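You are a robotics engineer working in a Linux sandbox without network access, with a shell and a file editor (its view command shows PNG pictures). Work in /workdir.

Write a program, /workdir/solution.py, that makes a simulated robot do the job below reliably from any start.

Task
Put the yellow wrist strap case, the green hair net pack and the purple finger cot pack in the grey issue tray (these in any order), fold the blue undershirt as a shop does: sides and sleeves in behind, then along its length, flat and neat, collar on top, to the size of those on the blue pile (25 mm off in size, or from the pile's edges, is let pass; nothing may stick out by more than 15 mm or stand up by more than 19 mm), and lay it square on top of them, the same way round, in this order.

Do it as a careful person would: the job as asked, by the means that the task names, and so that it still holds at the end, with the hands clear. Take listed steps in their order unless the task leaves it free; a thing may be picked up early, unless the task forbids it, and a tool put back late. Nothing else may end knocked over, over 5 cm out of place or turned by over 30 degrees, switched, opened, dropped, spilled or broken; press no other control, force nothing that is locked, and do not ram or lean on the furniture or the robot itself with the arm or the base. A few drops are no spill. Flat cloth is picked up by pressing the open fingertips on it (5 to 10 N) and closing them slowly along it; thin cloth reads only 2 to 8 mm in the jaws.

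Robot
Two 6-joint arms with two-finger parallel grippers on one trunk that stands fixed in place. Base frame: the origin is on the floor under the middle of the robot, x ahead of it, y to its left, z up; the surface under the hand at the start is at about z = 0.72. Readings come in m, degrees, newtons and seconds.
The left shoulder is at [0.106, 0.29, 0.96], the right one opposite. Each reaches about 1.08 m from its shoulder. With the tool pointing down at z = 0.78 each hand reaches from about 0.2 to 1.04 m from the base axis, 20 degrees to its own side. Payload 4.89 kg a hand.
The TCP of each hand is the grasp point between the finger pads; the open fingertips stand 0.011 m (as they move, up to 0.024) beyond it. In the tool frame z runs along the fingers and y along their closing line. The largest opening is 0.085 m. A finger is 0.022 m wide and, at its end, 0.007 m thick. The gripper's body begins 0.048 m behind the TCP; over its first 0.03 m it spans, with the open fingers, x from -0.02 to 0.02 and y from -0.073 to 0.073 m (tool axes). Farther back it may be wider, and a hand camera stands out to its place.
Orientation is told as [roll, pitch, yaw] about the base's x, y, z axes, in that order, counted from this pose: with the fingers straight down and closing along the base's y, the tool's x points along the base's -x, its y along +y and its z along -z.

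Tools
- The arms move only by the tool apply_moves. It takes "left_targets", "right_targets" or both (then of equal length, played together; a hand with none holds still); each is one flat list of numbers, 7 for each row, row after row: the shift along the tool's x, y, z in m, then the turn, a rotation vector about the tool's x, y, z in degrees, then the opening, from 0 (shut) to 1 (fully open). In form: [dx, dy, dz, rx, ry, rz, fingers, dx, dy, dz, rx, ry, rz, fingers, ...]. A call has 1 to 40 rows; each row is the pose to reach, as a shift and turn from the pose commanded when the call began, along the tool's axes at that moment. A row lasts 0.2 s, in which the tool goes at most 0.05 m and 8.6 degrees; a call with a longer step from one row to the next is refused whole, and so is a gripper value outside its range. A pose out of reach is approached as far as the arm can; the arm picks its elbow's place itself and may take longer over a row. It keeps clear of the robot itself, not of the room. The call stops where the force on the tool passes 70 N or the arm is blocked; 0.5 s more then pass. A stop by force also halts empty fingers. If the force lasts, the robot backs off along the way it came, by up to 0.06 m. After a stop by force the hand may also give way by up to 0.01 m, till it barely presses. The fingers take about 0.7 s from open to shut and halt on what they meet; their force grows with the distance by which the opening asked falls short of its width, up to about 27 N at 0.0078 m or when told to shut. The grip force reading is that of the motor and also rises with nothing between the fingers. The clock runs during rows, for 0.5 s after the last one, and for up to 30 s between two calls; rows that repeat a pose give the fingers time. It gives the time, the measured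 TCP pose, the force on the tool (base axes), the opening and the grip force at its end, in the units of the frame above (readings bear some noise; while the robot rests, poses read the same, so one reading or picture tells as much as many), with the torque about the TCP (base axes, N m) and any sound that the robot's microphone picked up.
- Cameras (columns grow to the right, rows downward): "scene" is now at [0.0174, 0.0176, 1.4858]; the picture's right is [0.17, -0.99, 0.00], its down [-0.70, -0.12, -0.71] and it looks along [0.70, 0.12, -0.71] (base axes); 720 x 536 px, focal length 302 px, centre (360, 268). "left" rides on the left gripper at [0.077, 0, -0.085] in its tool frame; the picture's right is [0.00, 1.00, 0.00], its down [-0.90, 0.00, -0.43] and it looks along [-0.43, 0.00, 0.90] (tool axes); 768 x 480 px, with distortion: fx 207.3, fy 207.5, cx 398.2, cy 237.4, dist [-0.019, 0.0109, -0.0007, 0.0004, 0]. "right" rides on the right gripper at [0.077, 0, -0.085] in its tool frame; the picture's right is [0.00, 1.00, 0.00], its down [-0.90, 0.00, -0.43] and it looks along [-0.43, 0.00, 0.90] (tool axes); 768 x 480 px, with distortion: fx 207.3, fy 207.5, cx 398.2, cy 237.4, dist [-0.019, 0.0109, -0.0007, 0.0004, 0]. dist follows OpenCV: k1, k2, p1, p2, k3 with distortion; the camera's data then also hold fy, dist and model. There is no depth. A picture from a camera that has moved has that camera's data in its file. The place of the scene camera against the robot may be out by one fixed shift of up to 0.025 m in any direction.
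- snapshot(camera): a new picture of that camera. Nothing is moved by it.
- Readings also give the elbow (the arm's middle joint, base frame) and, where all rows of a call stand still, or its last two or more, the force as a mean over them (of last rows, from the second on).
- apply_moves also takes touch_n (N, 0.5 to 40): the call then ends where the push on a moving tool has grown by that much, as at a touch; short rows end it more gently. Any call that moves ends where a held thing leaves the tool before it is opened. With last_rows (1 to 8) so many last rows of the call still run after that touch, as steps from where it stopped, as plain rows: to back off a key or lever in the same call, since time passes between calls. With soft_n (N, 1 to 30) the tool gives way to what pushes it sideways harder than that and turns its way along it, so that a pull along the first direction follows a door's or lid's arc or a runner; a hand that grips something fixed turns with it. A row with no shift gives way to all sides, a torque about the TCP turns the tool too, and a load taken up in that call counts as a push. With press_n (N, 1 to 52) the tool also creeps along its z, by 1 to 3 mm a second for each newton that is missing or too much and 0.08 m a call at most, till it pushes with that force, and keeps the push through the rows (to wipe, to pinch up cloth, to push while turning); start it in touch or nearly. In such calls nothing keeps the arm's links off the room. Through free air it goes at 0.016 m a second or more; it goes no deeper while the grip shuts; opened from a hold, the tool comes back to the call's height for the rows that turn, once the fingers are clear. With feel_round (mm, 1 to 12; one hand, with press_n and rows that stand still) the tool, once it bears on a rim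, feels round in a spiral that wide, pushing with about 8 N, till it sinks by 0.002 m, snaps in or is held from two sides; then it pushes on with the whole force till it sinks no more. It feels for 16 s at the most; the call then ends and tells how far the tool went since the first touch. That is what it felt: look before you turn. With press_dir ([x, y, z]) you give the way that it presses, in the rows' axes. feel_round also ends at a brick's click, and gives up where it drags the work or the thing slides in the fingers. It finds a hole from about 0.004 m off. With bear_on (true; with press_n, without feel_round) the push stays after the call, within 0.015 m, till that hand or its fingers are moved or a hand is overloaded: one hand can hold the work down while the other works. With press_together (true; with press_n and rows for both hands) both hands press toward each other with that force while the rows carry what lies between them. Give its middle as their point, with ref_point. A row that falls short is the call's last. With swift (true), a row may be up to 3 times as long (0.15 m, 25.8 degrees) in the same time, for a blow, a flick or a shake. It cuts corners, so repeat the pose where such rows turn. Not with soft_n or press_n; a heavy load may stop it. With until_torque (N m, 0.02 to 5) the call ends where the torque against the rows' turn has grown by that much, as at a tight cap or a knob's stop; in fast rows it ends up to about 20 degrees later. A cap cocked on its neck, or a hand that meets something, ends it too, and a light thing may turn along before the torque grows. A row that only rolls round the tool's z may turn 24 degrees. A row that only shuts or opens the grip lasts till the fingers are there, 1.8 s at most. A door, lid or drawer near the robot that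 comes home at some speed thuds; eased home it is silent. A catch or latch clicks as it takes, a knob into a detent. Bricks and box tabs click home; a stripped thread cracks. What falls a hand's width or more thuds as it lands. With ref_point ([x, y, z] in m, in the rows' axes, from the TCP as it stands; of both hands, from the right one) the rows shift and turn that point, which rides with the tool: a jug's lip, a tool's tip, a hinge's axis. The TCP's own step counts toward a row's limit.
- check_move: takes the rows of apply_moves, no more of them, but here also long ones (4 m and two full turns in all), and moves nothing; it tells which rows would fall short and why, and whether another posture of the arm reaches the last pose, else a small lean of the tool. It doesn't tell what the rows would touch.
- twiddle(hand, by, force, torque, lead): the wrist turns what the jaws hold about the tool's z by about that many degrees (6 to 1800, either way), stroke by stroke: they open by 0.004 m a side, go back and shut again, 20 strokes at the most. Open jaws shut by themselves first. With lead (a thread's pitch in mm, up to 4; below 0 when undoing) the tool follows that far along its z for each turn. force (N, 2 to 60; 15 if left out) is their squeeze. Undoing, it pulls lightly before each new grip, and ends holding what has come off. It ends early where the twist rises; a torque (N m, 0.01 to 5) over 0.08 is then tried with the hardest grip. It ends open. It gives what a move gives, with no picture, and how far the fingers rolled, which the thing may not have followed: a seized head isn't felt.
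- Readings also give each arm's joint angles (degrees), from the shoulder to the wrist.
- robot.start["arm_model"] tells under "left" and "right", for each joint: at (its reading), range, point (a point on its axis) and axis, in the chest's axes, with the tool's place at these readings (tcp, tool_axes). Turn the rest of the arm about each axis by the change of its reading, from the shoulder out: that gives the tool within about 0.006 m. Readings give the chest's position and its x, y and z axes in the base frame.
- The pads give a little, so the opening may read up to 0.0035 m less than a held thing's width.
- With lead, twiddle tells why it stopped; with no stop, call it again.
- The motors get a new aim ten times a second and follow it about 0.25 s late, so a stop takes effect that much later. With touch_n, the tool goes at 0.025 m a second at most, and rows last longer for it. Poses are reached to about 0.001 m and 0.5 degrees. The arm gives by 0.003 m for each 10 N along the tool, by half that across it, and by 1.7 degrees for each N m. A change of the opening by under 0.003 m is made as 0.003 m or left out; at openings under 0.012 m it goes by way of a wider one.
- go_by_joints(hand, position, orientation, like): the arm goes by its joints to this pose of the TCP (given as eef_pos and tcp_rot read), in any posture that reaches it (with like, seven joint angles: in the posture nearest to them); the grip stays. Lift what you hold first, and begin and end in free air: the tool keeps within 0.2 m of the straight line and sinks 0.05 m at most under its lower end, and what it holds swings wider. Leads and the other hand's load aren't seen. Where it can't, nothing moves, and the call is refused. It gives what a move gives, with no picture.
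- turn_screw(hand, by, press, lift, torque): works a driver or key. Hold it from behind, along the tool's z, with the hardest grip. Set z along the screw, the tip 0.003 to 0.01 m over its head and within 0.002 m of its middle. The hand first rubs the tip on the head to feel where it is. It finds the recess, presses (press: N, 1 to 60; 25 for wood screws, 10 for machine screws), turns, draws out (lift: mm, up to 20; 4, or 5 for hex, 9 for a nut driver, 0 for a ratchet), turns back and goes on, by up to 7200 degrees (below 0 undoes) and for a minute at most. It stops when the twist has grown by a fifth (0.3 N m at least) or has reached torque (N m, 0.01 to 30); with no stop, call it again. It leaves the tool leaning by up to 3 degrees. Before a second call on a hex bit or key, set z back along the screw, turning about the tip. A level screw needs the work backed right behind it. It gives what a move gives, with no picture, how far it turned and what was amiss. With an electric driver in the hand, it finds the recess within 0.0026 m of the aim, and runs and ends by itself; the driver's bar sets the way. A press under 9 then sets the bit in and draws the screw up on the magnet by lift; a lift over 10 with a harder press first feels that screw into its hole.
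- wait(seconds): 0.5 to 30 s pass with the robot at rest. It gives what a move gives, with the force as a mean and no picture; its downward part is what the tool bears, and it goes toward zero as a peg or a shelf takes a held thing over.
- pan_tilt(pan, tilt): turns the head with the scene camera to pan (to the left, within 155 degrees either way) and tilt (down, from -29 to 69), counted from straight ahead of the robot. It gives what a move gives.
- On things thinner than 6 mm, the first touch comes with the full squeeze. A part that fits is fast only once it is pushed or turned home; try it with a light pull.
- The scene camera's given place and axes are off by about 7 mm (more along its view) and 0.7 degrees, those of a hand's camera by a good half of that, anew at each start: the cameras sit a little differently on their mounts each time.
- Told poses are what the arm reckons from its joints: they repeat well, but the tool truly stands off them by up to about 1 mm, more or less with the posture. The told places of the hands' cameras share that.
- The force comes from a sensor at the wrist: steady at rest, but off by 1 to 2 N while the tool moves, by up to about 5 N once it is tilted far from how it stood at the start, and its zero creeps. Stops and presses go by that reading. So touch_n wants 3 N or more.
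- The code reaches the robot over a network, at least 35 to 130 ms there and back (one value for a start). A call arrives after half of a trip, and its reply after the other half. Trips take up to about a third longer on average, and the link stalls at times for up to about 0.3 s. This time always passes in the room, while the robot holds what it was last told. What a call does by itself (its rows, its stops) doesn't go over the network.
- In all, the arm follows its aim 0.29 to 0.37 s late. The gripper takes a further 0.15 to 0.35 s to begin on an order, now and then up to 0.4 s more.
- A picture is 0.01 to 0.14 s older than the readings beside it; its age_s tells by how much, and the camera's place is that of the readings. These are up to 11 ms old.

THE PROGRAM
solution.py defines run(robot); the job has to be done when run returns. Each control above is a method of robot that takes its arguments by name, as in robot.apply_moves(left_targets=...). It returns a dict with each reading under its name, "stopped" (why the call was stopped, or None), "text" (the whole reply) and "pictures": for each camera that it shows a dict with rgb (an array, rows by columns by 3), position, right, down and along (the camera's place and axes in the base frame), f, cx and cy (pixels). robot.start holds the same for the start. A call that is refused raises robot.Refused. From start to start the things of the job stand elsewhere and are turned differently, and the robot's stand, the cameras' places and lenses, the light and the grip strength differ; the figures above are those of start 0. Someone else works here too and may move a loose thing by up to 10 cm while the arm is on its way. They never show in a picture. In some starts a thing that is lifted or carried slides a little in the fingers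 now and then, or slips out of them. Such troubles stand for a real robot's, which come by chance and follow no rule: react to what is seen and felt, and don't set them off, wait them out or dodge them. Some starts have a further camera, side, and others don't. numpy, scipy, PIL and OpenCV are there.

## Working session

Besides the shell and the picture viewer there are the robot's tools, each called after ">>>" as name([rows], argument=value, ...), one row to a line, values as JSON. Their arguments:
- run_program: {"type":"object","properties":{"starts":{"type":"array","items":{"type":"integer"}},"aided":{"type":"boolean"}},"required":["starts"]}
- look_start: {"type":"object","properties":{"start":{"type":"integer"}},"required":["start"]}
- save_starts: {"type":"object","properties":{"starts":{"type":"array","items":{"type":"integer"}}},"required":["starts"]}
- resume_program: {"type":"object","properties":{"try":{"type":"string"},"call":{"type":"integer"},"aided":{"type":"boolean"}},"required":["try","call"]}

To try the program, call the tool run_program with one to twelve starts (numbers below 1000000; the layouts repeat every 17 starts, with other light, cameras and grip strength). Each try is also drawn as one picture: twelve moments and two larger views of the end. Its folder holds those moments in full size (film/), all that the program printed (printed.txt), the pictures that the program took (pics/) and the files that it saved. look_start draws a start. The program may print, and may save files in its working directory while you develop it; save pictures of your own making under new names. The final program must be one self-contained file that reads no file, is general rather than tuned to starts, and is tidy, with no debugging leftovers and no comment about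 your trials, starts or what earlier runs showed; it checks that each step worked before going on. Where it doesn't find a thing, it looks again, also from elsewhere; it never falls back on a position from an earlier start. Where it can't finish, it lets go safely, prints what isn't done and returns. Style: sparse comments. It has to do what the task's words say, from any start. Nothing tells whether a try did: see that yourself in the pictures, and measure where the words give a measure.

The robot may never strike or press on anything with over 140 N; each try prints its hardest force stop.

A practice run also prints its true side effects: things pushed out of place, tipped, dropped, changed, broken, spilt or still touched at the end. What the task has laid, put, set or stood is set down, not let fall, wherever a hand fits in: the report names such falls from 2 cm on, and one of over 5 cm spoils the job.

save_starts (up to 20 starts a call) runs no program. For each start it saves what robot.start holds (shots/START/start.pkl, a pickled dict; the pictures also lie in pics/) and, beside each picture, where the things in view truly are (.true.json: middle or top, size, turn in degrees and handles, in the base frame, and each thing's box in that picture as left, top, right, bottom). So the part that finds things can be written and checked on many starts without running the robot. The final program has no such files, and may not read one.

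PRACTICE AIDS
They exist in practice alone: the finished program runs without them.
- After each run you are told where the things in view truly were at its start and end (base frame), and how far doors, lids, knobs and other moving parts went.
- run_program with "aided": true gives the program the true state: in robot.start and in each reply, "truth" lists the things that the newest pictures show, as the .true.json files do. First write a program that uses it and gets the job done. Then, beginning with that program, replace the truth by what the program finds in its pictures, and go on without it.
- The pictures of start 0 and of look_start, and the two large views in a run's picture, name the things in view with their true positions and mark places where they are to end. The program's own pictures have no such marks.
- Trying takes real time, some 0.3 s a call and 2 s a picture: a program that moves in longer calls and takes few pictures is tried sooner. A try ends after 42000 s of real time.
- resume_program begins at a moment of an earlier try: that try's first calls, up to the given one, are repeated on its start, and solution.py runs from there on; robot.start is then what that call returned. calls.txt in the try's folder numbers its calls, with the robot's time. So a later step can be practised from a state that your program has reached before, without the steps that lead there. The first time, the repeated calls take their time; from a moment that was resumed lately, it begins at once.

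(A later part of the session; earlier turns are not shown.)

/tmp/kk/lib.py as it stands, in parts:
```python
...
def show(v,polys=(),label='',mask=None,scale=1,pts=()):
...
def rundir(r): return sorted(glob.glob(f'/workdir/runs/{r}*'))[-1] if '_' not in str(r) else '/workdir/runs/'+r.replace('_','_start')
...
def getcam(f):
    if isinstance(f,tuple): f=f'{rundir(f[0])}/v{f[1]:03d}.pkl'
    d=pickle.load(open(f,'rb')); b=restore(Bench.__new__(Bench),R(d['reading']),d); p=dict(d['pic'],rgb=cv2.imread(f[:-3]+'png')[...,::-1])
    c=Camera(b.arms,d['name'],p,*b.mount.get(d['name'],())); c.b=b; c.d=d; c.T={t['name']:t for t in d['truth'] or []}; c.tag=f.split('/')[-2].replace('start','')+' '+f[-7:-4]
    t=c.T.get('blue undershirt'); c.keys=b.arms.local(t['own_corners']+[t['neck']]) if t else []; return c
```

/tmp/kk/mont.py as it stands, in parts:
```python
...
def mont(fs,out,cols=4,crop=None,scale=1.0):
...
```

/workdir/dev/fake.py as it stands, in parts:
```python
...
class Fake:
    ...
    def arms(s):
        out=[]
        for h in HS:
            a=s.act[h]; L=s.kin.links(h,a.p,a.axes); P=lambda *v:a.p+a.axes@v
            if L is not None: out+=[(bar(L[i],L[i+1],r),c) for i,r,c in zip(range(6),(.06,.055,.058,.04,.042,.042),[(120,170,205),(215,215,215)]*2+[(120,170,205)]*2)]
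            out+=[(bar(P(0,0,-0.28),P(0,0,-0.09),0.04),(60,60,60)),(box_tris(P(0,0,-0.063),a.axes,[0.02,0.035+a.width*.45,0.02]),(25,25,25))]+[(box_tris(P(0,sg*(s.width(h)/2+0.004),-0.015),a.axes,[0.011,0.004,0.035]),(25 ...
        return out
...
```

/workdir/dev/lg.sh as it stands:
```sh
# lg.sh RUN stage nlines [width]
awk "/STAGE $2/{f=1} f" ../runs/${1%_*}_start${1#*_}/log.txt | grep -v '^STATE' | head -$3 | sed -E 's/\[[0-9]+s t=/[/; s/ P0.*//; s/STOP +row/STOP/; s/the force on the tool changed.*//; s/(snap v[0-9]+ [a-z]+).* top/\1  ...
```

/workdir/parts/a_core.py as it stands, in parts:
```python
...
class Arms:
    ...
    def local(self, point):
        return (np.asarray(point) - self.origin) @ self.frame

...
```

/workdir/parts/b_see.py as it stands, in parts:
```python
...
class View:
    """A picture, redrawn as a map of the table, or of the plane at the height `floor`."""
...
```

>>> run_program(starts=[165,168,169,170,171,172,173,174,175,176,177,180], aided=true)

```text
start 165: the program ran to its end; ended at 349 s after 188 calls; force stops 0; side effects: none; picture: runs/073_start165/film.png
truly, at the start (base frame, m): yellow wrist strap case middle [0.635, 0.245, 0.733], turned -89.0 degrees; tray top [0.882, 0.333, 0.724], turned -93.0 degrees; green hair net pack middle [0.697, 0.378, 0.735], turned -113.0 degrees; purple finger cot pack middle [0.566, 0.371, 0.735], turned -94.0 degrees; blue undershirt middle [0.706, -0.133, 0.759], its own corners (two of the hem, then the upper outer ends) [[0.585, -0.077, 0.722], [0.661, -0.109, 0.722], [0.686, -0.199, 0.721], [0.638, -0.004, 0.721]], the middle of its top edge [0.825, -0.153, 0.722], 14% lying open
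truly, at the end (base frame, m): yellow wrist strap case middle [0.838, 0.346, 0.737], turned -2.0 degrees; tray top [0.883, 0.338, 0.724], turned -93.0 degrees; green hair net pack middle [0.93, 0.362, 0.739], turned 177.0 degrees; purple finger cot pack middle [0.929, 0.305, 0.739], turned 177.0 degrees; blue undershirt middle [0.789, -0.585, 0.792], its own corners (two of the hem, then the upper outer ends) [[0.913, -0.484, 0.789], [0.94, -0.62, 0.792], [0.79, -0.581, 0.784], [0.808, -0.599, 0.79]], the middle of its top edge [0.942, -0.514, 0.786], 28% lying open; folded blue undershirt middle [0.796, -0.567, 0.769], turned -73.0 degrees; folded blue undershirt middle [0.809, -0.569, 0.749], turned -72.0 degrees; folded blue undershirt middle [0.803, -0.564, 0.729], turned -75.0 degrees; grey issue tray middle [0.883, 0.338, 0.737], turned -93.0 degrees
wall 17:55:21
Not done: the undershirt folded and laid on the pile (the folded shirt hangs over the pile's edge).

start 168: the program ran to its end; ended at 192 s after 117 calls; force stops 0; side effects: none; picture: runs/073_start168/film.png
truly, at the start (base frame, m): yellow wrist strap case middle [0.69, 0.404, 0.733], turned -72.0 degrees; tray top [0.873, 0.376, 0.724], turned -58.0 degrees; green hair net pack middle [0.598, 0.462, 0.735], turned -67.0 degrees; purple finger cot pack middle [0.52, 0.413, 0.735], turned -98.0 degrees; blue undershirt middle [0.755, -0.011, 0.759], its own corners (two of the hem, then the upper outer ends) [[0.623, -0.008, 0.722], [0.705, -0.007, 0.722], [0.764, -0.08, 0.721], [0.642, 0.08, 0.721]], the middle of its top edge [0.873, 0.017, 0.722], 14% lying open
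truly, at the end (base frame, m): yellow wrist strap case middle [0.832, 0.36, 0.737], turned -150.0 degrees; tray top [0.873, 0.378, 0.724], turned -60.0 degrees; green hair net pack middle [0.899, 0.421, 0.739], turned -150.0 degrees; purple finger cot pack middle [0.933, 0.366, 0.739], turned -154.0 degrees; blue undershirt middle [0.658, 0.233, 0.739], its own corners (two of the hem, then the upper outer ends) [[0.68, 0.433, 0.76], [0.691, 0.46, 0.722], [0.754, 0.059, 0.728], [0.702, 0.12, 0.734]], the middle of its top edge [0.69, -0.045, 0.74], 25% lying open; folded blue undershirt middle [0.743, -0.378, 0.769], turned -76.0 degrees; folded blue undershirt middle [0.757, -0.377, 0.749], turned -75.0 degrees; folded blue undershirt middle [0.75, -0.371, 0.729], turned -78.0 degrees
wall 17:55:23
Not done: the undershirt folded and laid on the pile (the cloth is not in the jaws).

start 169: the program ran to its end; ended at 376 s after 203 calls; force stops 0; side effects: none; picture: runs/073_start169/film.png
truly, at the start (base frame, m): yellow wrist strap case middle [0.709, 0.5, 0.733], turned -106.0 degrees; tray top [0.838, 0.361, 0.724], turned -88.0 degrees; green hair net pack middle [0.561, 0.348, 0.735], turned -64.0 degrees; purple finger cot pack middle [0.597, 0.506, 0.735], turned -28.0 degrees; blue undershirt middle [0.753, 0.071, 0.759], its own corners (two of the hem, then the upper outer ends) [[0.625, 0.107, 0.722], [0.705, 0.087, 0.722], [0.744, 0.002, 0.721], [0.666, 0.187, 0.721]], the middle of its top edge [0.874, 0.069, 0.722], 14% lying open
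truly, at the end (base frame, m): yellow wrist strap case middle [0.799, 0.371, 0.737], turned -179.0 degrees; tray top [0.844, 0.369, 0.724], turned -89.0 degrees; green hair net pack middle [0.89, 0.395, 0.739], turned 1.0 degrees; purple finger cot pack middle [0.892, 0.337, 0.739], turned 1.0 degrees; blue undershirt middle [0.797, -0.346, 0.79], its own corners (two of the hem, then the upper outer ends) [[0.945, -0.351, 0.796], [0.899, -0.457, 0.788], [0.814, -0.334, 0.784], [0.8, -0.388, 0.79]], the middle of its top edge [0.965, -0.381, 0.783], 28% lying open; folded blue undershirt middle [0.809, -0.351, 0.769], turned -105.0 degrees; folded blue undershirt middle [0.823, -0.356, 0.749], turned -104.0 degrees; folded blue undershirt middle [0.818, -0.346, 0.729], turned -106.0 degrees; grey issue tray middle [0.844, 0.369, 0.737], turned -89.0 degrees
wall 17:55:10

start 170: the program ran to its end; ended at 404 s after 222 calls; force stops 0; side effects: none; picture: runs/073_start170/film.png
truly, at the start (base frame, m): yellow wrist strap case middle [0.855, 0.353, 0.733], turned -100.0 degrees; tray top [1.048, 0.251, 0.724], turned -70.0 degrees; green hair net pack middle [0.752, 0.376, 0.735], turned -115.0 degrees; purple finger cot pack middle [0.655, 0.399, 0.735], turned -97.0 degrees; blue undershirt middle [0.743, -0.088, 0.759], its own corners (two of the hem, then the upper outer ends) [[0.633, -0.015, 0.722], [0.703, -0.058, 0.722], [0.714, -0.151, 0.721], [0.696, 0.049, 0.721]], the middle of its top edge [0.858, -0.127, 0.722], 14% lying open
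truly, at the end (base frame, m): yellow wrist strap case middle [1.008, 0.251, 0.737], turned -159.0 degrees; tray top [1.051, 0.26, 0.724], turned -70.0 degrees; green hair net pack middle [1.081, 0.299, 0.739], turned -160.0 degrees; purple finger cot pack middle [1.108, 0.24, 0.739], turned -165.0 degrees; blue undershirt middle [0.859, -0.487, 0.789], its own corners (two of the hem, then the upper outer ends) [[1.012, -0.497, 0.782], [1.0, -0.573, 0.782], [0.872, -0.475, 0.784], [0.853, -0.521, 0.79]], the middle of its top edge [1.016, -0.517, 0.787], 28% lying open; folded blue undershirt middle [0.88, -0.504, 0.769], turned -109.0 degrees; folded blue undershirt middle [0.889, -0.503, 0.749], turned -106.0 degrees; folded blue undershirt middle [0.875, -0.489, 0.729], turned -109.0 degrees
wall 17:55:09

start 171: the program ran to its end; ended at 121 s after 102 calls; force stops 0; side effects: none; picture: runs/073_start171/film.png
truly, at the start (base frame, m): yellow wrist strap case middle [0.779, 0.34, 0.733], turned -68.0 degrees; tray top [0.953, 0.36, 0.724], turned -101.0 degrees; green hair net pack middle [0.679, 0.245, 0.735], turned -82.0 degrees; purple finger cot pack middle [0.588, 0.374, 0.735], turned 77.0 degrees; blue undershirt middle [0.792, -0.047, 0.759], its own corners (two of the hem, then the upper outer ends) [[0.682, 0.027, 0.722], [0.752, -0.017, 0.722], [0.762, -0.11, 0.721], [0.746, 0.091, 0.721]], the middle of its top edge [0.907, -0.086, 0.722], 14% lying open
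truly, at the end (base frame, m): yellow wrist strap case middle [1.102, 0.416, 0.737], turned 7.0 degrees; tray top [1.148, 0.417, 0.724], turned -83.0 degrees; green hair net pack middle [0.727, 0.255, 0.735], turned -72.0 degrees; purple finger cot pack middle [1.198, 0.389, 0.739], turned 6.0 degrees; blue undershirt middle [0.792, -0.047, 0.759], its own corners (two of the hem, then the upper outer ends) [[0.682, 0.027, 0.722], [0.752, -0.017, 0.722], [0.762, -0.11, 0.721], [0.746, 0.091, 0.721]], the middle of its top edge [0.907, -0.086, 0.722], 14% lying open; folded blue undershirt middle [0.864, -0.526, 0.769], turned -91.0 degrees; folded blue undershirt middle [0.88, -0.526, 0.749], turned -89.0 degrees; folded blue undershirt middle [0.876, -0.523, 0.729], turned -92.0 degrees
wall 17:55:08
Not done: the packs into the tray, and so the undershirt too (not to be seen: the tray).

start 172: the program ran to its end; ended at 355 s after 197 calls; force stops 0; side effects: none; picture: runs/073_start172/film.png
truly, at the start (base frame, m): yellow wrist strap case middle [0.82, 0.256, 0.733], turned -126.0 degrees; tray top [0.928, 0.451, 0.724], turned -88.0 degrees; green hair net pack middle [0.721, 0.366, 0.735], turned -79.0 degrees; purple finger cot pack middle [0.646, 0.31, 0.735], turned -74.0 degrees; blue undershirt middle [0.804, -0.088, 0.759], its own corners (two of the hem, then the upper outer ends) [[0.696, -0.01, 0.722], [0.765, -0.056, 0.722], [0.772, -0.15, 0.721], [0.761, 0.051, 0.721]], the middle of its top edge [0.917, -0.131, 0.722], 14% lying open
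truly, at the end (base frame, m): yellow wrist strap case middle [0.887, 0.457, 0.737], turned -176.0 degrees; tray top [0.929, 0.454, 0.724], turned -88.0 degrees; green hair net pack middle [0.976, 0.479, 0.739], turned -179.0 degrees; purple finger cot pack middle [0.98, 0.418, 0.739], turned -1.0 degrees; blue undershirt middle [0.783, -0.35, 0.788], its own corners (two of the hem, then the upper outer ends) [[0.948, -0.337, 0.796], [0.651, -0.246, 0.774], [0.797, -0.498, 0.78], [0.781, -0.414, 0.78]], the middle of its top edge [0.968, -0.403, 0.78], 27% lying open; folded blue undershirt middle [0.836, -0.414, 0.769], turned -105.0 degrees; folded blue undershirt middle [0.847, -0.419, 0.749], turned -99.0 degrees; folded blue undershirt middle [0.841, -0.41, 0.729], turned -102.0 degrees
wall 17:55:24
Not done: the undershirt folded and laid on the pile (the folded shirt hangs over the pile's edge).

start 173: the program ran to its end; ended at 314 s after 186 calls; force stops 0; side effects: none; picture: runs/073_start173/film.png
truly, at the start (base frame, m): yellow wrist strap case middle [0.798, 0.237, 0.733], turned -63.0 degrees; tray top [0.996, 0.285, 0.724], turned -124.0 degrees; green hair net pack middle [0.646, 0.394, 0.735], turned -94.0 degrees; purple finger cot pack middle [0.603, 0.244, 0.735], turned -105.0 degrees; blue undershirt middle [0.73, -0.16, 0.759], its own corners (two of the hem, then the upper outer ends) [[0.608, -0.109, 0.722], [0.685, -0.138, 0.722], [0.713, -0.227, 0.721], [0.658, -0.034, 0.721]], the middle of its top edge [0.85, -0.176, 0.722], 14% lying open
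truly, at the end (base frame, m): yellow wrist strap case middle [1.053, 0.286, 0.737], turned -27.0 degrees; tray top [1.089, 0.264, 0.724], turned -115.0 degrees; green hair net pack middle [1.14, 0.271, 0.739], turned 156.0 degrees; purple finger cot pack middle [1.117, 0.213, 0.739], turned 153.0 degrees; blue undershirt middle [0.677, 0.023, 0.727], its own corners (two of the hem, then the upper outer ends) [[0.738, -0.318, 0.727], [0.665, -0.331, 0.737], [0.737, 0.197, 0.739], [0.599, 0.194, 0.734]], the middle of its top edge [0.665, 0.326, 0.722], 52% lying open; folded blue undershirt middle [0.863, -0.551, 0.769], turned -88.0 degrees; folded blue undershirt middle [0.879, -0.547, 0.749], turned -87.0 degrees; folded blue undershirt middle [0.873, -0.545, 0.729], turned -90.0 degrees
wall 17:55:08
Not done: the undershirt folded and laid on the pile (the left hand cannot get at the corner at [ 0.1  -0.35]).

start 174: the program ran to its end; ended at 402 s after 214 calls; force stops 0; side effects: none; picture: runs/073_start174/film.png
truly, at the start (base frame, m): yellow wrist strap case middle [0.678, 0.432, 0.733], turned -84.0 degrees; tray top [0.888, 0.401, 0.724], turned -123.0 degrees; green hair net pack middle [0.568, 0.374, 0.735], turned -91.0 degrees; purple finger cot pack middle [0.488, 0.367, 0.735], turned 80.0 degrees; blue undershirt middle [0.69, -0.026, 0.759], its own corners (two of the hem, then the upper outer ends) [[0.561, 0.005, 0.722], [0.642, -0.012, 0.722], [0.684, -0.096, 0.721], [0.598, 0.086, 0.721]], the middle of its top edge [0.811, -0.023, 0.722], 14% lying open
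truly, at the end (base frame, m): yellow wrist strap case middle [0.852, 0.436, 0.737], turned -33.0 degrees; tray top [0.892, 0.405, 0.724], turned -124.0 degrees; green hair net pack middle [0.944, 0.401, 0.739], turned -34.0 degrees; purple finger cot pack middle [0.913, 0.351, 0.739], turned 145.0 degrees; blue undershirt middle [0.761, -0.49, 0.79], its own corners (two of the hem, then the upper outer ends) [[0.9, -0.461, 0.786], [0.888, -0.549, 0.788], [0.793, -0.441, 0.795], [0.782, -0.537, 0.796]], the middle of its top edge [0.938, -0.477, 0.78], 28% lying open; folded blue undershirt middle [0.78, -0.491, 0.769], turned -91.0 degrees; folded blue undershirt middle [0.796, -0.491, 0.749], turned -90.0 degrees; folded blue undershirt middle [0.792, -0.49, 0.729], turned -92.0 degrees
wall 17:55:10

start 175: the program ran to its end; ended at 388 s after 200 calls; force stops 0; side effects: none; picture: runs/073_start175/film.png
truly, at the start (base frame, m): yellow wrist strap case middle [0.743, 0.415, 0.733], turned -63.0 degrees; tray top [0.896, 0.268, 0.724], turned -85.0 degrees; green hair net pack middle [0.649, 0.282, 0.735], turned -124.0 degrees; purple finger cot pack middle [0.504, 0.321, 0.735], turned -98.0 degrees; blue undershirt middle [0.655, 0.014, 0.759], its own corners (two of the hem, then the upper outer ends) [[0.535, 0.071, 0.722], [0.611, 0.038, 0.722], [0.635, -0.052, 0.721], [0.588, 0.143, 0.721]], the middle of its top edge [0.774, -0.007, 0.722], 14% lying open
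truly, at the end (base frame, m): yellow wrist strap case middle [0.853, 0.276, 0.737], turned 6.0 degrees; tray top [0.897, 0.274, 0.724], turned -86.0 degrees; green hair net pack middle [0.937, 0.307, 0.739], turned -173.0 degrees; purple finger cot pack middle [0.943, 0.243, 0.739], turned -178.0 degrees; blue undershirt middle [0.734, -0.409, 0.791], its own corners (two of the hem, then the upper outer ends) [[0.861, -0.364, 0.782], [0.873, -0.477, 0.786], [0.777, -0.364, 0.793], [0.762, -0.446, 0.788]], the middle of its top edge [0.906, -0.415, 0.783], 28% lying open; folded blue undershirt middle [0.754, -0.398, 0.769], turned -96.0 degrees; folded blue undershirt middle [0.771, -0.405, 0.749], turned -95.0 degrees; folded blue undershirt middle [0.765, -0.402, 0.729], turned -98.0 degrees
wall 17:55:24

start 176: the program ran to its end; ended at 369 s after 204 calls; force stops 0; side effects: none; picture: runs/073_start176/film.png
truly, at the start (base frame, m): yellow wrist strap case middle [0.672, 0.305, 0.733], turned -88.0 degrees; tray top [0.913, 0.414, 0.724], turned -63.0 degrees; green hair net pack middle [0.532, 0.321, 0.735], turned -115.0 degrees; purple finger cot pack middle [0.511, 0.431, 0.735], turned 132.0 degrees; blue undershirt middle [0.717, -0.009, 0.759], its own corners (two of the hem, then the upper outer ends) [[0.615, 0.075, 0.722], [0.68, 0.025, 0.722], [0.681, -0.069, 0.721], [0.684, 0.132, 0.721]], the middle of its top edge [0.827, -0.06, 0.722], 14% lying open
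truly, at the end (base frame, m): yellow wrist strap case middle [0.878, 0.41, 0.737], turned -156.0 degrees; tray top [0.913, 0.419, 0.724], turned -64.0 degrees; green hair net pack middle [0.948, 0.466, 0.739], turned -153.0 degrees; purple finger cot pack middle [0.97, 0.41, 0.739], turned -156.0 degrees; blue undershirt middle [0.819, -0.423, 0.79], its own corners (two of the hem, then the upper outer ends) [[0.951, -0.368, 0.794], [0.95, -0.502, 0.792], [0.827, -0.41, 0.784], [0.823, -0.441, 0.798]], the middle of its top edge [0.989, -0.394, 0.781], 28% lying open; folded blue undershirt middle [0.834, -0.412, 0.769], turned -87.0 degrees; folded blue undershirt middle [0.849, -0.407, 0.749], turned -86.0 degrees; folded blue undershirt middle [0.843, -0.406, 0.729], turned -88.0 degrees
wall 17:55:10

start 177: the program ran to its end; ended at 385 s after 209 calls; force stops 0; side effects: none; picture: runs/073_start177/film.png
truly, at the start (base frame, m): yellow wrist strap case middle [0.718, 0.284, 0.733], turned -87.0 degrees; tray top [0.879, 0.271, 0.724], turned -91.0 degrees; green hair net pack middle [0.648, 0.294, 0.735], turned -87.0 degrees; purple finger cot pack middle [0.656, 0.42, 0.735], turned -103.0 degrees; blue undershirt middle [0.732, -0.147, 0.759], its own corners (two of the hem, then the upper outer ends) [[0.628, -0.066, 0.722], [0.695, -0.114, 0.722], [0.698, -0.208, 0.721], [0.696, -0.007, 0.721]], the middle of its top edge [0.844, -0.195, 0.722], 14% lying open
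truly, at the end (base frame, m): yellow wrist strap case middle [0.831, 0.285, 0.737], turned 0.0 degrees; tray top [0.875, 0.278, 0.724], turned -91.0 degrees; green hair net pack middle [0.924, 0.302, 0.739], turned -1.0 degrees; purple finger cot pack middle [0.925, 0.243, 0.739], turned 177.0 degrees; blue undershirt middle [0.739, -0.48, 0.79], its own corners (two of the hem, then the upper outer ends) [[0.872, -0.434, 0.787], [0.855, -0.556, 0.792], [0.763, -0.446, 0.784], [0.752, -0.507, 0.79]], the middle of its top edge [0.905, -0.46, 0.781], 28% lying open; folded blue undershirt middle [0.75, -0.466, 0.769], turned -88.0 degrees; folded blue undershirt middle [0.766, -0.463, 0.749], turned -87.0 degrees; folded blue undershirt middle [0.76, -0.461, 0.729], turned -90.0 degrees; grey issue tray middle [0.875, 0.278, 0.737], turned -91.0 degrees
wall 17:55:23

start 180: the program ran to its end; ended at 379 s after 199 calls; force stops 0; side effects: none; picture: runs/073_start180/film.png
truly, at the start (base frame, m): yellow wrist strap case middle [0.671, 0.344, 0.733], turned -71.0 degrees; tray top [0.902, 0.41, 0.724], turned -55.0 degrees; green hair net pack middle [0.585, 0.375, 0.735], turned -88.0 degrees; purple finger cot pack middle [0.505, 0.423, 0.735], turned -119.0 degrees; blue undershirt middle [0.734, 0.026, 0.759], its own corners (two of the hem, then the upper outer ends) [[0.602, 0.029, 0.722], [0.684, 0.03, 0.722], [0.743, -0.043, 0.721], [0.621, 0.117, 0.721]], the middle of its top edge [0.852, 0.054, 0.722], 14% lying open
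truly, at the end (base frame, m): yellow wrist strap case middle [0.861, 0.391, 0.737], turned -146.0 degrees; tray top [0.907, 0.416, 0.724], turned -56.0 degrees; green hair net pack middle [0.931, 0.466, 0.739], turned -146.0 degrees; purple finger cot pack middle [0.964, 0.419, 0.739], turned -145.0 degrees; blue undershirt middle [0.748, -0.566, 0.79], its own corners (two of the hem, then the upper outer ends) [[0.898, -0.51, 0.785], [0.921, -0.592, 0.785], [0.75, -0.534, 0.787], [0.757, -0.594, 0.798]], the middle of its top edge [0.903, -0.514, 0.788], 28% lying open; folded blue undershirt middle [0.752, -0.562, 0.769], turned -80.0 degrees; folded blue undershirt middle [0.766, -0.558, 0.749], turned -79.0 degrees; folded blue undershirt middle [0.76, -0.552, 0.729], turned -81.0 degrees
wall 17:55:21
```

```bash
cd /workdir/dev; cat > e.py <<'E'
from lib import *
import re
txt=open(rundir('073_171')+'/log.txt').read()
K=[int(k) for k in re.findall(r'snap v(\d+)',txt)]
last=None
for k in K:
    c=getcam(('073_171',k)); s=[(n[:6],np.round(c.b.arms.local(t.get('centre',t.get('top'))),2).tolist()[:2]) for n,t in c.T.items() if 'tray' in n or 'green' in n]
    if s!=last: print(k,s)
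    last=s
print(K[-1], c.b.left_end, c.b.arms.base)
ims=[]
for k in K[-4:]:
    c=getcam(('073_171',k)); v=View(c,y=(c.b.left_end-0.8,c.b.left_end)); ims.append(show(v,[],c.tag,scale=1))
mont(ims,'/workdir/v/a.png',4,scale=1)
E
python e.py
```

```text
1 [('tray', [0.95, 0.36]), ('green ', [0.68, 0.24])]
2 [('tray', [0.44, 0.36]), ('green ', [0.17, 0.24])]
10 [('tray', [0.44, 0.36]), ('green ', [0.17, 0.24]), ('grey i', [0.44, 0.36])]
11 [('tray', [0.44, 0.36]), ('green ', [0.17, 0.24])]
13 [('tray', [0.44, 0.36]), ('green ', [0.17, 0.24]), ('grey i', [0.44, 0.36])]
15 [('tray', [0.44, 0.36]), ('green ', [0.17, 0.24])]
17 [('tray', [0.44, 0.36]), ('green ', [0.17, 0.24]), ('grey i', [0.44, 0.36])]
21 [('tray', [0.44, 0.36]), ('green ', [0.17, 0.24])]
22 [('tray', [0.44, 0.36]), ('green ', [0.17, 0.24]), ('grey i', [0.44, 0.36])]
26 [('tray', [0.44, 0.36]), ('green ', [0.17, 0.24])]
27 [('tray', [0.44, 0.36]), ('green ', [0.17, 0.24]), ('grey i', [0.44, 0.36])]
29 [('tray', [0.45, 0.34]), ('green ', [0.17, 0.24]), ('grey i', [0.45, 0.34])]
30 [('tray', [0.45, 0.34]), ('green ', [0.17, 0.24])]
31 [('tray', [0.45, 0.34]), ('green ', [0.17, 0.24]), ('grey i', [0.45, 0.34])]
33 [('tray', [0.45, 0.34]), ('green ', [0.22, 0.26])]
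34 [('tray', [0.45, 0.34]), ('green ', [0.22, 0.26]), ('grey i', [0.45, 0.34])]
36 [('tray', [0.64, 0.42]), ('green ', [0.5, 0.37]), ('grey i', [0.64, 0.42])]
37 [('tray', [0.64, 0.42]), ('green ', [0.22, 0.26])]
39 [('tray', [0.64, 0.42]), ('green ', [0.22, 0.26]), ('grey i', [0.64, 0.42])]
40 [('tray', [0.64, 0.42]), ('green ', [0.22, 0.26])]
41 0.5735000000000001 {'left': array([-0.4484,  0.4198,  0.2401]), 'right': array([-0.4484, -0.4202,  0.2401])}
```

View /workdir/v/a.png

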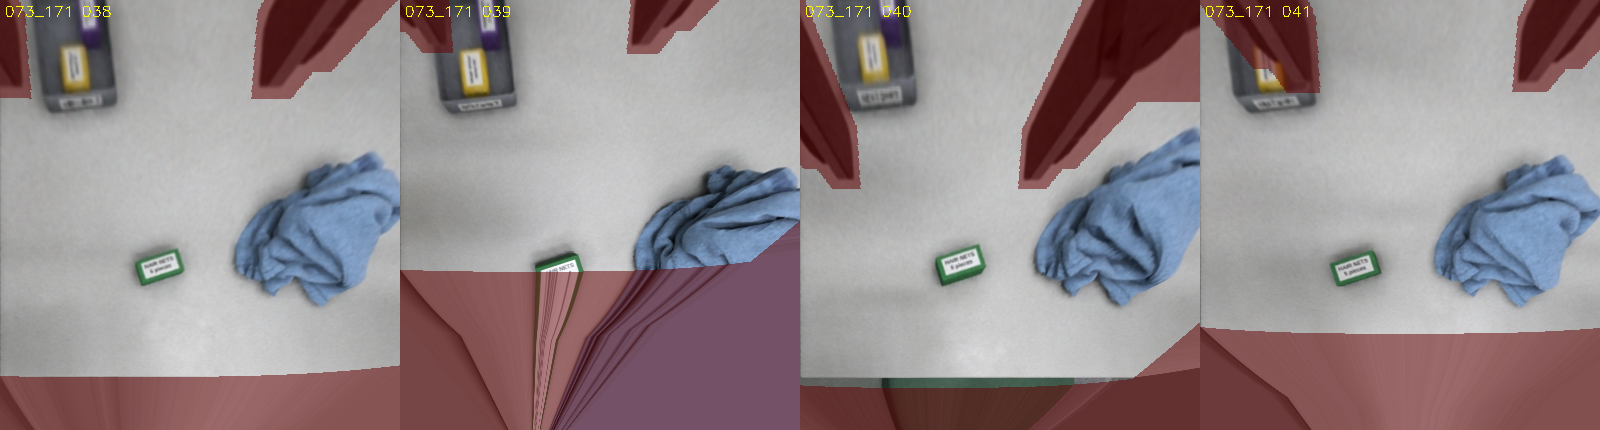

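```bash
cd /workdir/dev; sed -n '/snap v027/,/snap v038/p' ../runs/073_start171/log.txt | cut -c1-130 | sed 's/\[\[.*//' ; cat > e.py <<'E'
from lib import *
ims=[]
for k in (28,29,31,33,34,35,36,37):
    c=getcam(('073_171',k)); a=cv2.imread(rundir('073_171')+f'/v{k:03d}.png'); cv2.putText(a,str(k),(5,30),0,1,(0,0,255),2); ims.append(a)
    print(k,[(n[:6],np.round(c.b.arms.local(t.get('centre',t.get('top'))),3).tolist(),t.get('yaw')) for n,t in c.T.items() if n=='tray' or 'green' in n or 'purple' in n])
mont(ims,'/workdir/v/a.png',4,scale=0.52)
E
python e.py
```

```text
  snap v027 left 
#33 [68s t=66.2] 2 |l [0.426,0.36,0.228] F[0.5,-0.1,-0.1] w0.0853 |r [0.211,-0.147,0.37] F[-0.2,0.0,-0.1] w0.0853 
  snap v028 left 
#34 [70s t=67.7] 3 |l [0.366,0.31,0.066] F[0.4,0.1,0.4] w0.0284 |r [0.21,-0.147,0.37] F[0.0,0.4,-0.4] w0.0853 
#35 [71s t=69.5] 1 touch_n=5 |l [0.365,0.31,0.035] F[0.7,0.4,-0.1] w0.0284 
#36 [72s t=71.0] 1 |l [0.365,0.31,0.035] F[1.2,0.2,-0.3] w0.0032 
#37 [75s t=73.7] 7 |l [0.384,0.265,0.096] F[0.3,0.3,-0.7] w0.028 
#38 [76s t=75.6] 3 |l [0.431,0.334,0.228] F[0.1,-0.3,0.0] w0.0848 |r [0.21,-0.146,0.37] F[-0.4,0.5,0.2] w0.0853 
  snap v029 left 
#39 [77s t=77.2] 4 |l [0.204,0.304,0.389] F[-0.2,-0.2,-0.3] w0.0848 |r [0.211,-0.146,0.37] F[-0.2,0.3,0.2] w0.0853 
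  snap v030 left 
#40 [79s t=79.1] 4 |l [0.43,0.339,0.228] F[-0.4,0.1,0.3] w0.0848 |r [0.211,-0.146,0.37] F[-0.3,0.1,-0.3] w0.0853 
  snap v031 left 
#41 [81s t=81.2] 6 |l [0.169,0.266,0.114] F[0.5,-0.4,-0.2] w0.0848 |r [0.211,-0.146,0.37] F[0.1,-0.1,-0.2] w0.0853 
  snap v032 left 
#42 [83s t=82.6] 3 |l [0.171,0.249,0.058] F[-0.1,0.2,0.7] w0.0687 
#43 [84s t=84.4] 1 touch_n=6 |l [0.171,0.249,0.031] F[0.1,0.0,0.1] w0.0687 
#44 [86s t=86.7] 2 |l [0.171,0.249,0.031] F[0.1,-0.1,0.2] w0.0435 
#45 [88s t=88.8] 14 |l [0.303,0.298,0.076] F[0.1,0.0,0.2] w0.0407 STOP  row 8 (left hand): the held thing left the tool; the comma
#46 [89s t=90.4] 4 |l [0.303,0.298,0.136] F[-0.4,0.0,-0.1] w0.0508 
#47 [90s t=91.9] 4 |l [0.203,0.304,0.39] F[-0.1,-0.2,0.0] w0.0848 |r [0.211,-0.146,0.37] F[0.2,-0.1,-0.5] w0.0853 
  snap v033 left 
#48 [92s t=93.8] 4 |l [0.43,0.339,0.23] F[0.0,0.0,0.6] w0.0848 |r [0.211,-0.147,0.37] F[-0.2,0.1,-0.2] w0.0853 
  snap v034 left 
#49 [94s t=95.7] 5 |l [0.21,0.281,0.114] F[-0.1,0.0,0.1] w0.0848 |r [0.211,-0.146,0.37] F[-0.2,0.0,-0.3] w0.0853 
  snap v035 left 
#50 [95s t=97.0] 3 |l [0.215,0.265,0.058] F[0.3,0.0,0.2] w0.068 
#51 [97s t=98.8] 1 touch_n=6 |l [0.215,0.265,0.031] F[-0.2,-0.2,0.0] w0.068 
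#52 [98s t=100.3] 2 |l [0.215,0.265,0.031] F[-0.3,-0.3,0.3] w0.0435 
#53 [102s t=103.4] 12 |l [0.492,0.367,0.077] F[-0.4,-0.4,0.1] w0.0435 
  snap v036 right 
#54 [106s t=106.2] 10 |l [0.216,0.265,0.077] F[0.4,0.2,-0.2] w0.0435 
  snap v037 left 
slide [-0.0019  0.0059]
#55 [109s t=108.8] 3 touch_n=3 |l [0.218,0.258,0.043] F[0.3,-0.1,0.2] w0.0435 STOP  row 3 (left hand): the force on the tool chang
#56 [111s t=110.9] 5 |l [0.218,0.259,0.1] F[-0.2,0.5,-0.4] w0.0512 
#57 [112s t=112.6] 5 |l [0.202,0.304,0.391] F[-0.1,-0.3,-0.3] w0.0853 |r [0.211,-0.146,0.37] F[0.4,0.0,0.2] w0.0853 
  snap v038 left 
28 [('tray', [0.444, 0.36, 0.004], -101.0), ('green ', [0.171, 0.245, 0.015], -82.0), ('purple', [0.488, 0.32, 0.019], -11.0)]
29 [('tray', [0.45, 0.338, 0.004], -87.0), ('green ', [0.171, 0.245, 0.015], -82.0), ('purple', [0.5, 0.308, 0.019], 3.0)]
31 [('tray', [0.45, 0.338, 0.004], -87.0), ('green ', [0.171, 0.245, 0.015], -82.0), ('purple', [0.5, 0.308, 0.019], 3.0)]
33 [('tray', [0.45, 0.338, 0.004], -87.0), ('green ', [0.216, 0.261, 0.015], -72.0), ('purple', [0.5, 0.308, 0.019], 3.0)]
34 [('tray', [0.45, 0.338, 0.004], -87.0), ('green ', [0.216, 0.261, 0.015], -72.0), ('purple', [0.5, 0.308, 0.019], 3.0)]
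35 [('tray', [0.45, 0.338, 0.004], -87.0), ('green ', [0.216, 0.261, 0.015], -72.0), ('purple', [0.5, 0.308, 0.019], 3.0)]
36 [('tray', [0.64, 0.417, 0.004], -83.0), ('green ', [0.496, 0.367, 0.048], 3.0), ('purple', [0.69, 0.389, 0.019], 6.0)]
37 [('tray', [0.64, 0.417, 0.004], -83.0), ('green ', [0.217, 0.261, 0.048], -72.0), ('purple', [0.69, 0.389, 0.019], 6.0)]
```

View /workdir/v/a.png

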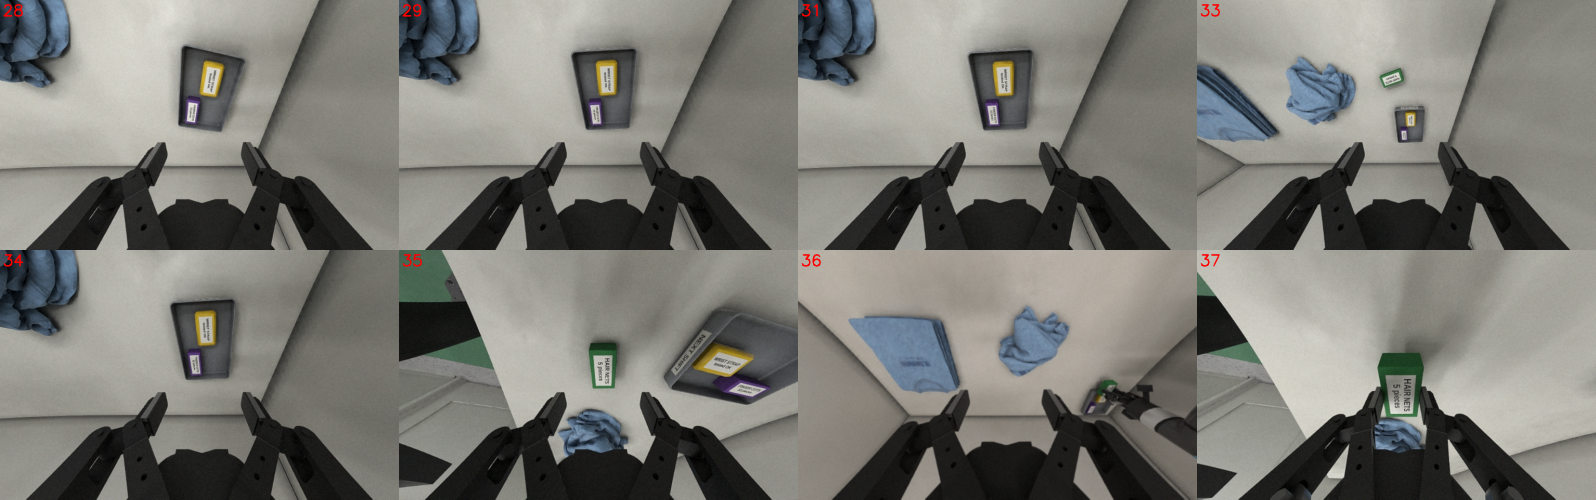

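```bash
cd /workdir/dev; grep -B7 -m1 TROUBLE ../runs/073_start168/log.txt | cut -c1-190; echo; sh lg.sh 073_172 lay_on_pile 40 | grep -v snap | cut -c1-150 | tail -22; R=$(ls ../runs | grep 073_ | sed 's/start//' | paste -sd,); python sg.py 073; python fin.py $R 0 -1 | cut -c1-12,38-
```

```text
  snap v039 right [[0.139, 0.536, 0.002], [0.046, 0.1, 0.014], [0.394, -0.099, 0.016], [0.455, 0.494, 0.022], [0.431, 0.216, 0.002]] top 0.808
#62 [733s t=153.0] 15 |l [0.155,0.515,0.026] F[0.0,1.3,1.5] w0.0029 |r [0.057,0.108,0.092] F[0.5,0.3,0.2] w0.0525 
#63 [780s t=157.1] 17 |l [0.166,0.508,0.036] F[0.7,-0.2,-0.4] w0.0029 |r [0.067,0.115,0.024] F[2.6,-2.2,1.7] w0.0039 
#64 [806s t=159.1] 6 |l [0.165,0.507,0.086] F[0.7,-0.7,0.0] w0.0029 |r [0.078,0.123,0.084] F[-0.1,0.5,0.0] w0.0039 
STAGE hang_by_hem t 159.1 None
#65 [838s t=161.9] 6 |l [0.119,0.269,0.544] F[-0.1,0.1,0.0] w0.0023 |r [0.119,-0.092,0.544] F[-0.2,0.1,-0.5] w0.0039 
#66 [870s t=165.1] 5 touch_n=3 |l [0.12,0.323,0.544] F[-0.1,0.4,-0.5] w0.0023 |r [0.119,-0.145,0.544] F[-0.4,0.3,0.1] w0.0 STOP  row 2 (left hand): the force on the tool changed by as much
TROUBLE Trouble the cloth is not in the jaws hang_by_hem:1468 spread:1446 stretch:1313 check:1296

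#117 [306.4] 17 |l [0.29,0.154,0.039] F[-0.7,-0.9,5.4] w0.0076 |r [0.056,0.177,0.027] F[0.4,1.8,9.2] w0.0064 
#118 [313.6] 32 |l [-0.008,-0.178,0.42] F[-0.1,-1.9,-0.9] w0.0072 |r [-0.043,-0.394,0.415] F[-1.0,1.8,-0.5] w0.0048 
#119 [317.1] 13 |l [0.309,-0.241,0.108] F[-1.9,-0.9,0.2] w0.0072 |r [0.289,-0.462,0.107] F[-0.4,0.5,-0.8] w0.0044 
PEEK laid [[-221, -37], [118, -90], [123, 128], [-141, 199]] [0.028, 0.026, -0.03, -0.032]
#120 [319.4] 7 |l [0.288,-0.212,0.196] F[0.3,0.0,-2.5] w0.0352 |r [0.308,-0.485,0.106] F[-1.5,-0.3,-0.8] w0.0044 
PEEK pulled [[-213, -40], [143, -104], [150, 116], [-142, 201]] [0.026, 0.005, -0.014, -0.028]
#121 [322.3] 8 |l [0.288,-0.212,0.196] F[0.1,0.0,-2.4] w0.0352 |r [0.354,-0.516,0.189] F[-1.1,-0.4,-1.2] w0.0352 
STAGE smooth t 322.3 None
#122 [324.5] 7 |l [0.047,0.377,0.331] F[-1.5,-0.3,-0.4] w0.0848 |r [0.27,-0.269,0.301] F[0.4,-0.5,0.0] w0.0852 
#123 [326.0] 2 |l [0.047,0.377,0.33] F[-1.2,-0.1,-0.5] w0.0848 |r [0.201,-0.306,0.301] F[0.3,0.0,0.3] w0.0852 
#124 [327.4] 2 |l [0.047,0.377,0.33] F[-1.1,-0.2,-0.7] w0.0848 |r [0.152,-0.246,0.301] F[0.7,-0.4,0.5] w0.0852 
SURVEY 57
TROUBLE Trouble the folded shirt hangs over the pile's edge _spyfal:1940 fold_and_lay:1797 g:1936 finish:1742
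STAGE put_down t 327.4 None
#125 [331.6] 11 |l [0.048,0.377,0.33] F[-1.3,0.0,-0.9] w0.0848 |r [0.219,-0.22,0.154] F[2.4,0.2,1.1] w0.0852 
#126 [335.8] 17 |l [0.048,0.376,0.33] F[-1.4,0.3,-0.8] w0.0848 |r [0.069,-0.361,0.154] F[-0.8,0.5,1.0] w0.0852 
#127 [337.6] 4 |l [0.048,0.377,0.331] F[-1.1,-0.2,-0.2] w0.0848 |r [0.238,-0.402,0.425] F[-0.8,0.1,0.2] w0.0852 
#128 [339.8] 5 |l [0.466,0.452,0.265] F[-2.0,-1.4,-1.0] w0.0848 |r [0.237,-0.402,0.425] F[-0.4,-0.1,0.7] w0.0852 
#129 [342.0] 3 |l [0.539,0.41,0.068] F[-2.2,-1.1,-2.1] w0.0284 |r [0.237,-0.401,0.426] F[-0.2,-0.2,0.5] w0.0852 
#130 [344.0] 1 touch_n=5 |l [0.539,0.41,0.038] F[-2.1,-1.2,-2.0] w0.0284 
#131 [345.6] 1 |l [0.539,0.41,0.037] F[-2.2,-1.8,-1.9] w0.0032 
#132 [349.5] 14 |l [0.302,0.384,0.098] F[-1.9,-1.1,-2.6] w0.028 
073_165    0-381   4   8 |  -1   0  -1   0 | 294 289 287 275 261
073_169    0-387  -4  10 |   3   7   3  10 | 281 281 279 273 267
073_170   -9-391  -3  15 |  -1   5  11  29 | 291 281 276 269 268
073_172   -1-385   0  10 |   1   5  11  21 | 277 275 277 275 269
073_174    0   8  12  10 |   0   8  16  16 | 274 273 271 268 251
073_175   -5  -3   0   0 |  -3  -2   3   3 | 287 277 277 272 251
073_176    0  -3   6  18 |   2   2   8  19 | 288 286 277 271 264
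073_177   -7  -4  -3   8 |  -1   3   3  18 | 289 279 277 263 255
073_180    5   2   6   9 |   5   5  11  17 | 283 286 283 281 267
          -2-171   2  10 |   0   4   7  15 | 285 281 278 272 261
           4 192   5   4 |   2   3   5   8 |   6   5   4   4   6
073_165 54 o[[-21, 13], [-6, -8]] [[-4, 28], [1, -1]] true [[-21, 18], [-5, -5]] 1.1s
073_165 54 o[[-21, 13], [-6, -8]] [[-4, 28], [1, -1]] true [[-21, 18], [-5, -5]] 1.0s
073_169 53 o[[-13, -3], [-6, 9]] [[-4, 5], [-1, 22]] true [[-9, -3], [-4, 15]] 0.9s
073_169 62 o[[-16, 3], [-2, 12]] [[-6, 10], [6, 20]] true [[-14, 9], [-10, 15]] 1.0s
073_170 62 o[[-10, -7], [-8, 12]] [[-2, 1], [0, 23]] true [[-17, -2], [-3, 21]] 1.0s
073_170 71 o[[-5, -1], [-8, 14]] [[0, 3], [0, 23]] true [[-11, 0], [5, 21]] 0.9s
073_172 57 o[[27, -7], [-23, 38]] [[35, 7], [-1, 47]] true [[38, -26], [-21, 64]] 1.0s
073_172 57 o[[27, -7], [-23, 38]] [[35, 7], [-1, 47]] true [[38, -26], [-21, 64]] 0.9s
073_174 57 o[[-14, 4], [-8, 3]] [[-3, 8], [-1, 16]] true [[-10, -11], [-22, 6]] 1.0s
073_174 66 o[[-9, 6], [1, 7]] [[-3, 9], [6, 14]] true [[-13, 0], [-15, 10]] 1.0s
073_175 52 o[[-13, 15], [-8, -4]] [[-4, 23], [-3, 1]] true [[-12, 15], [-3, -8]] 1.0s
073_175 64 o[[-11, 15], [-11, 1]] [[-4, 21], [1, 5]] true [[-9, 14], [-5, -2]] 1.0s
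073_176 57 o[[-10, 4], [0, 0]] [[-3, 20], [6, 7]] true [[-17, 18], [-12, 2]] 1.0s
073_176 63 o[[-7, 2], [-4, 2]] [[-2, 21], [6, 6]] true [[-17, 19], [-11, 7]] 1.0s
073_177 53 o[[-25, 9], [-1, -6]] [[-5, 21], [5, -1]] true [[-16, 14], [-13, -3]] 1.0s
073_177 65 o[[-20, 10], [1, -5]] [[-6, 21], [11, 1]] true [[-12, 21], [-13, -2]] 1.0s
073_180 55 o[[-16, 11], [3, -2]] [[-7, 16], [6, 3]] true [[-31, 13], [6, -7]] 1.0s
073_180 61 o[[-15, 11], [4, 6]] [[-7, 16], [9, 10]] true [[-29, 13], [9, 10]] 1.0s
```

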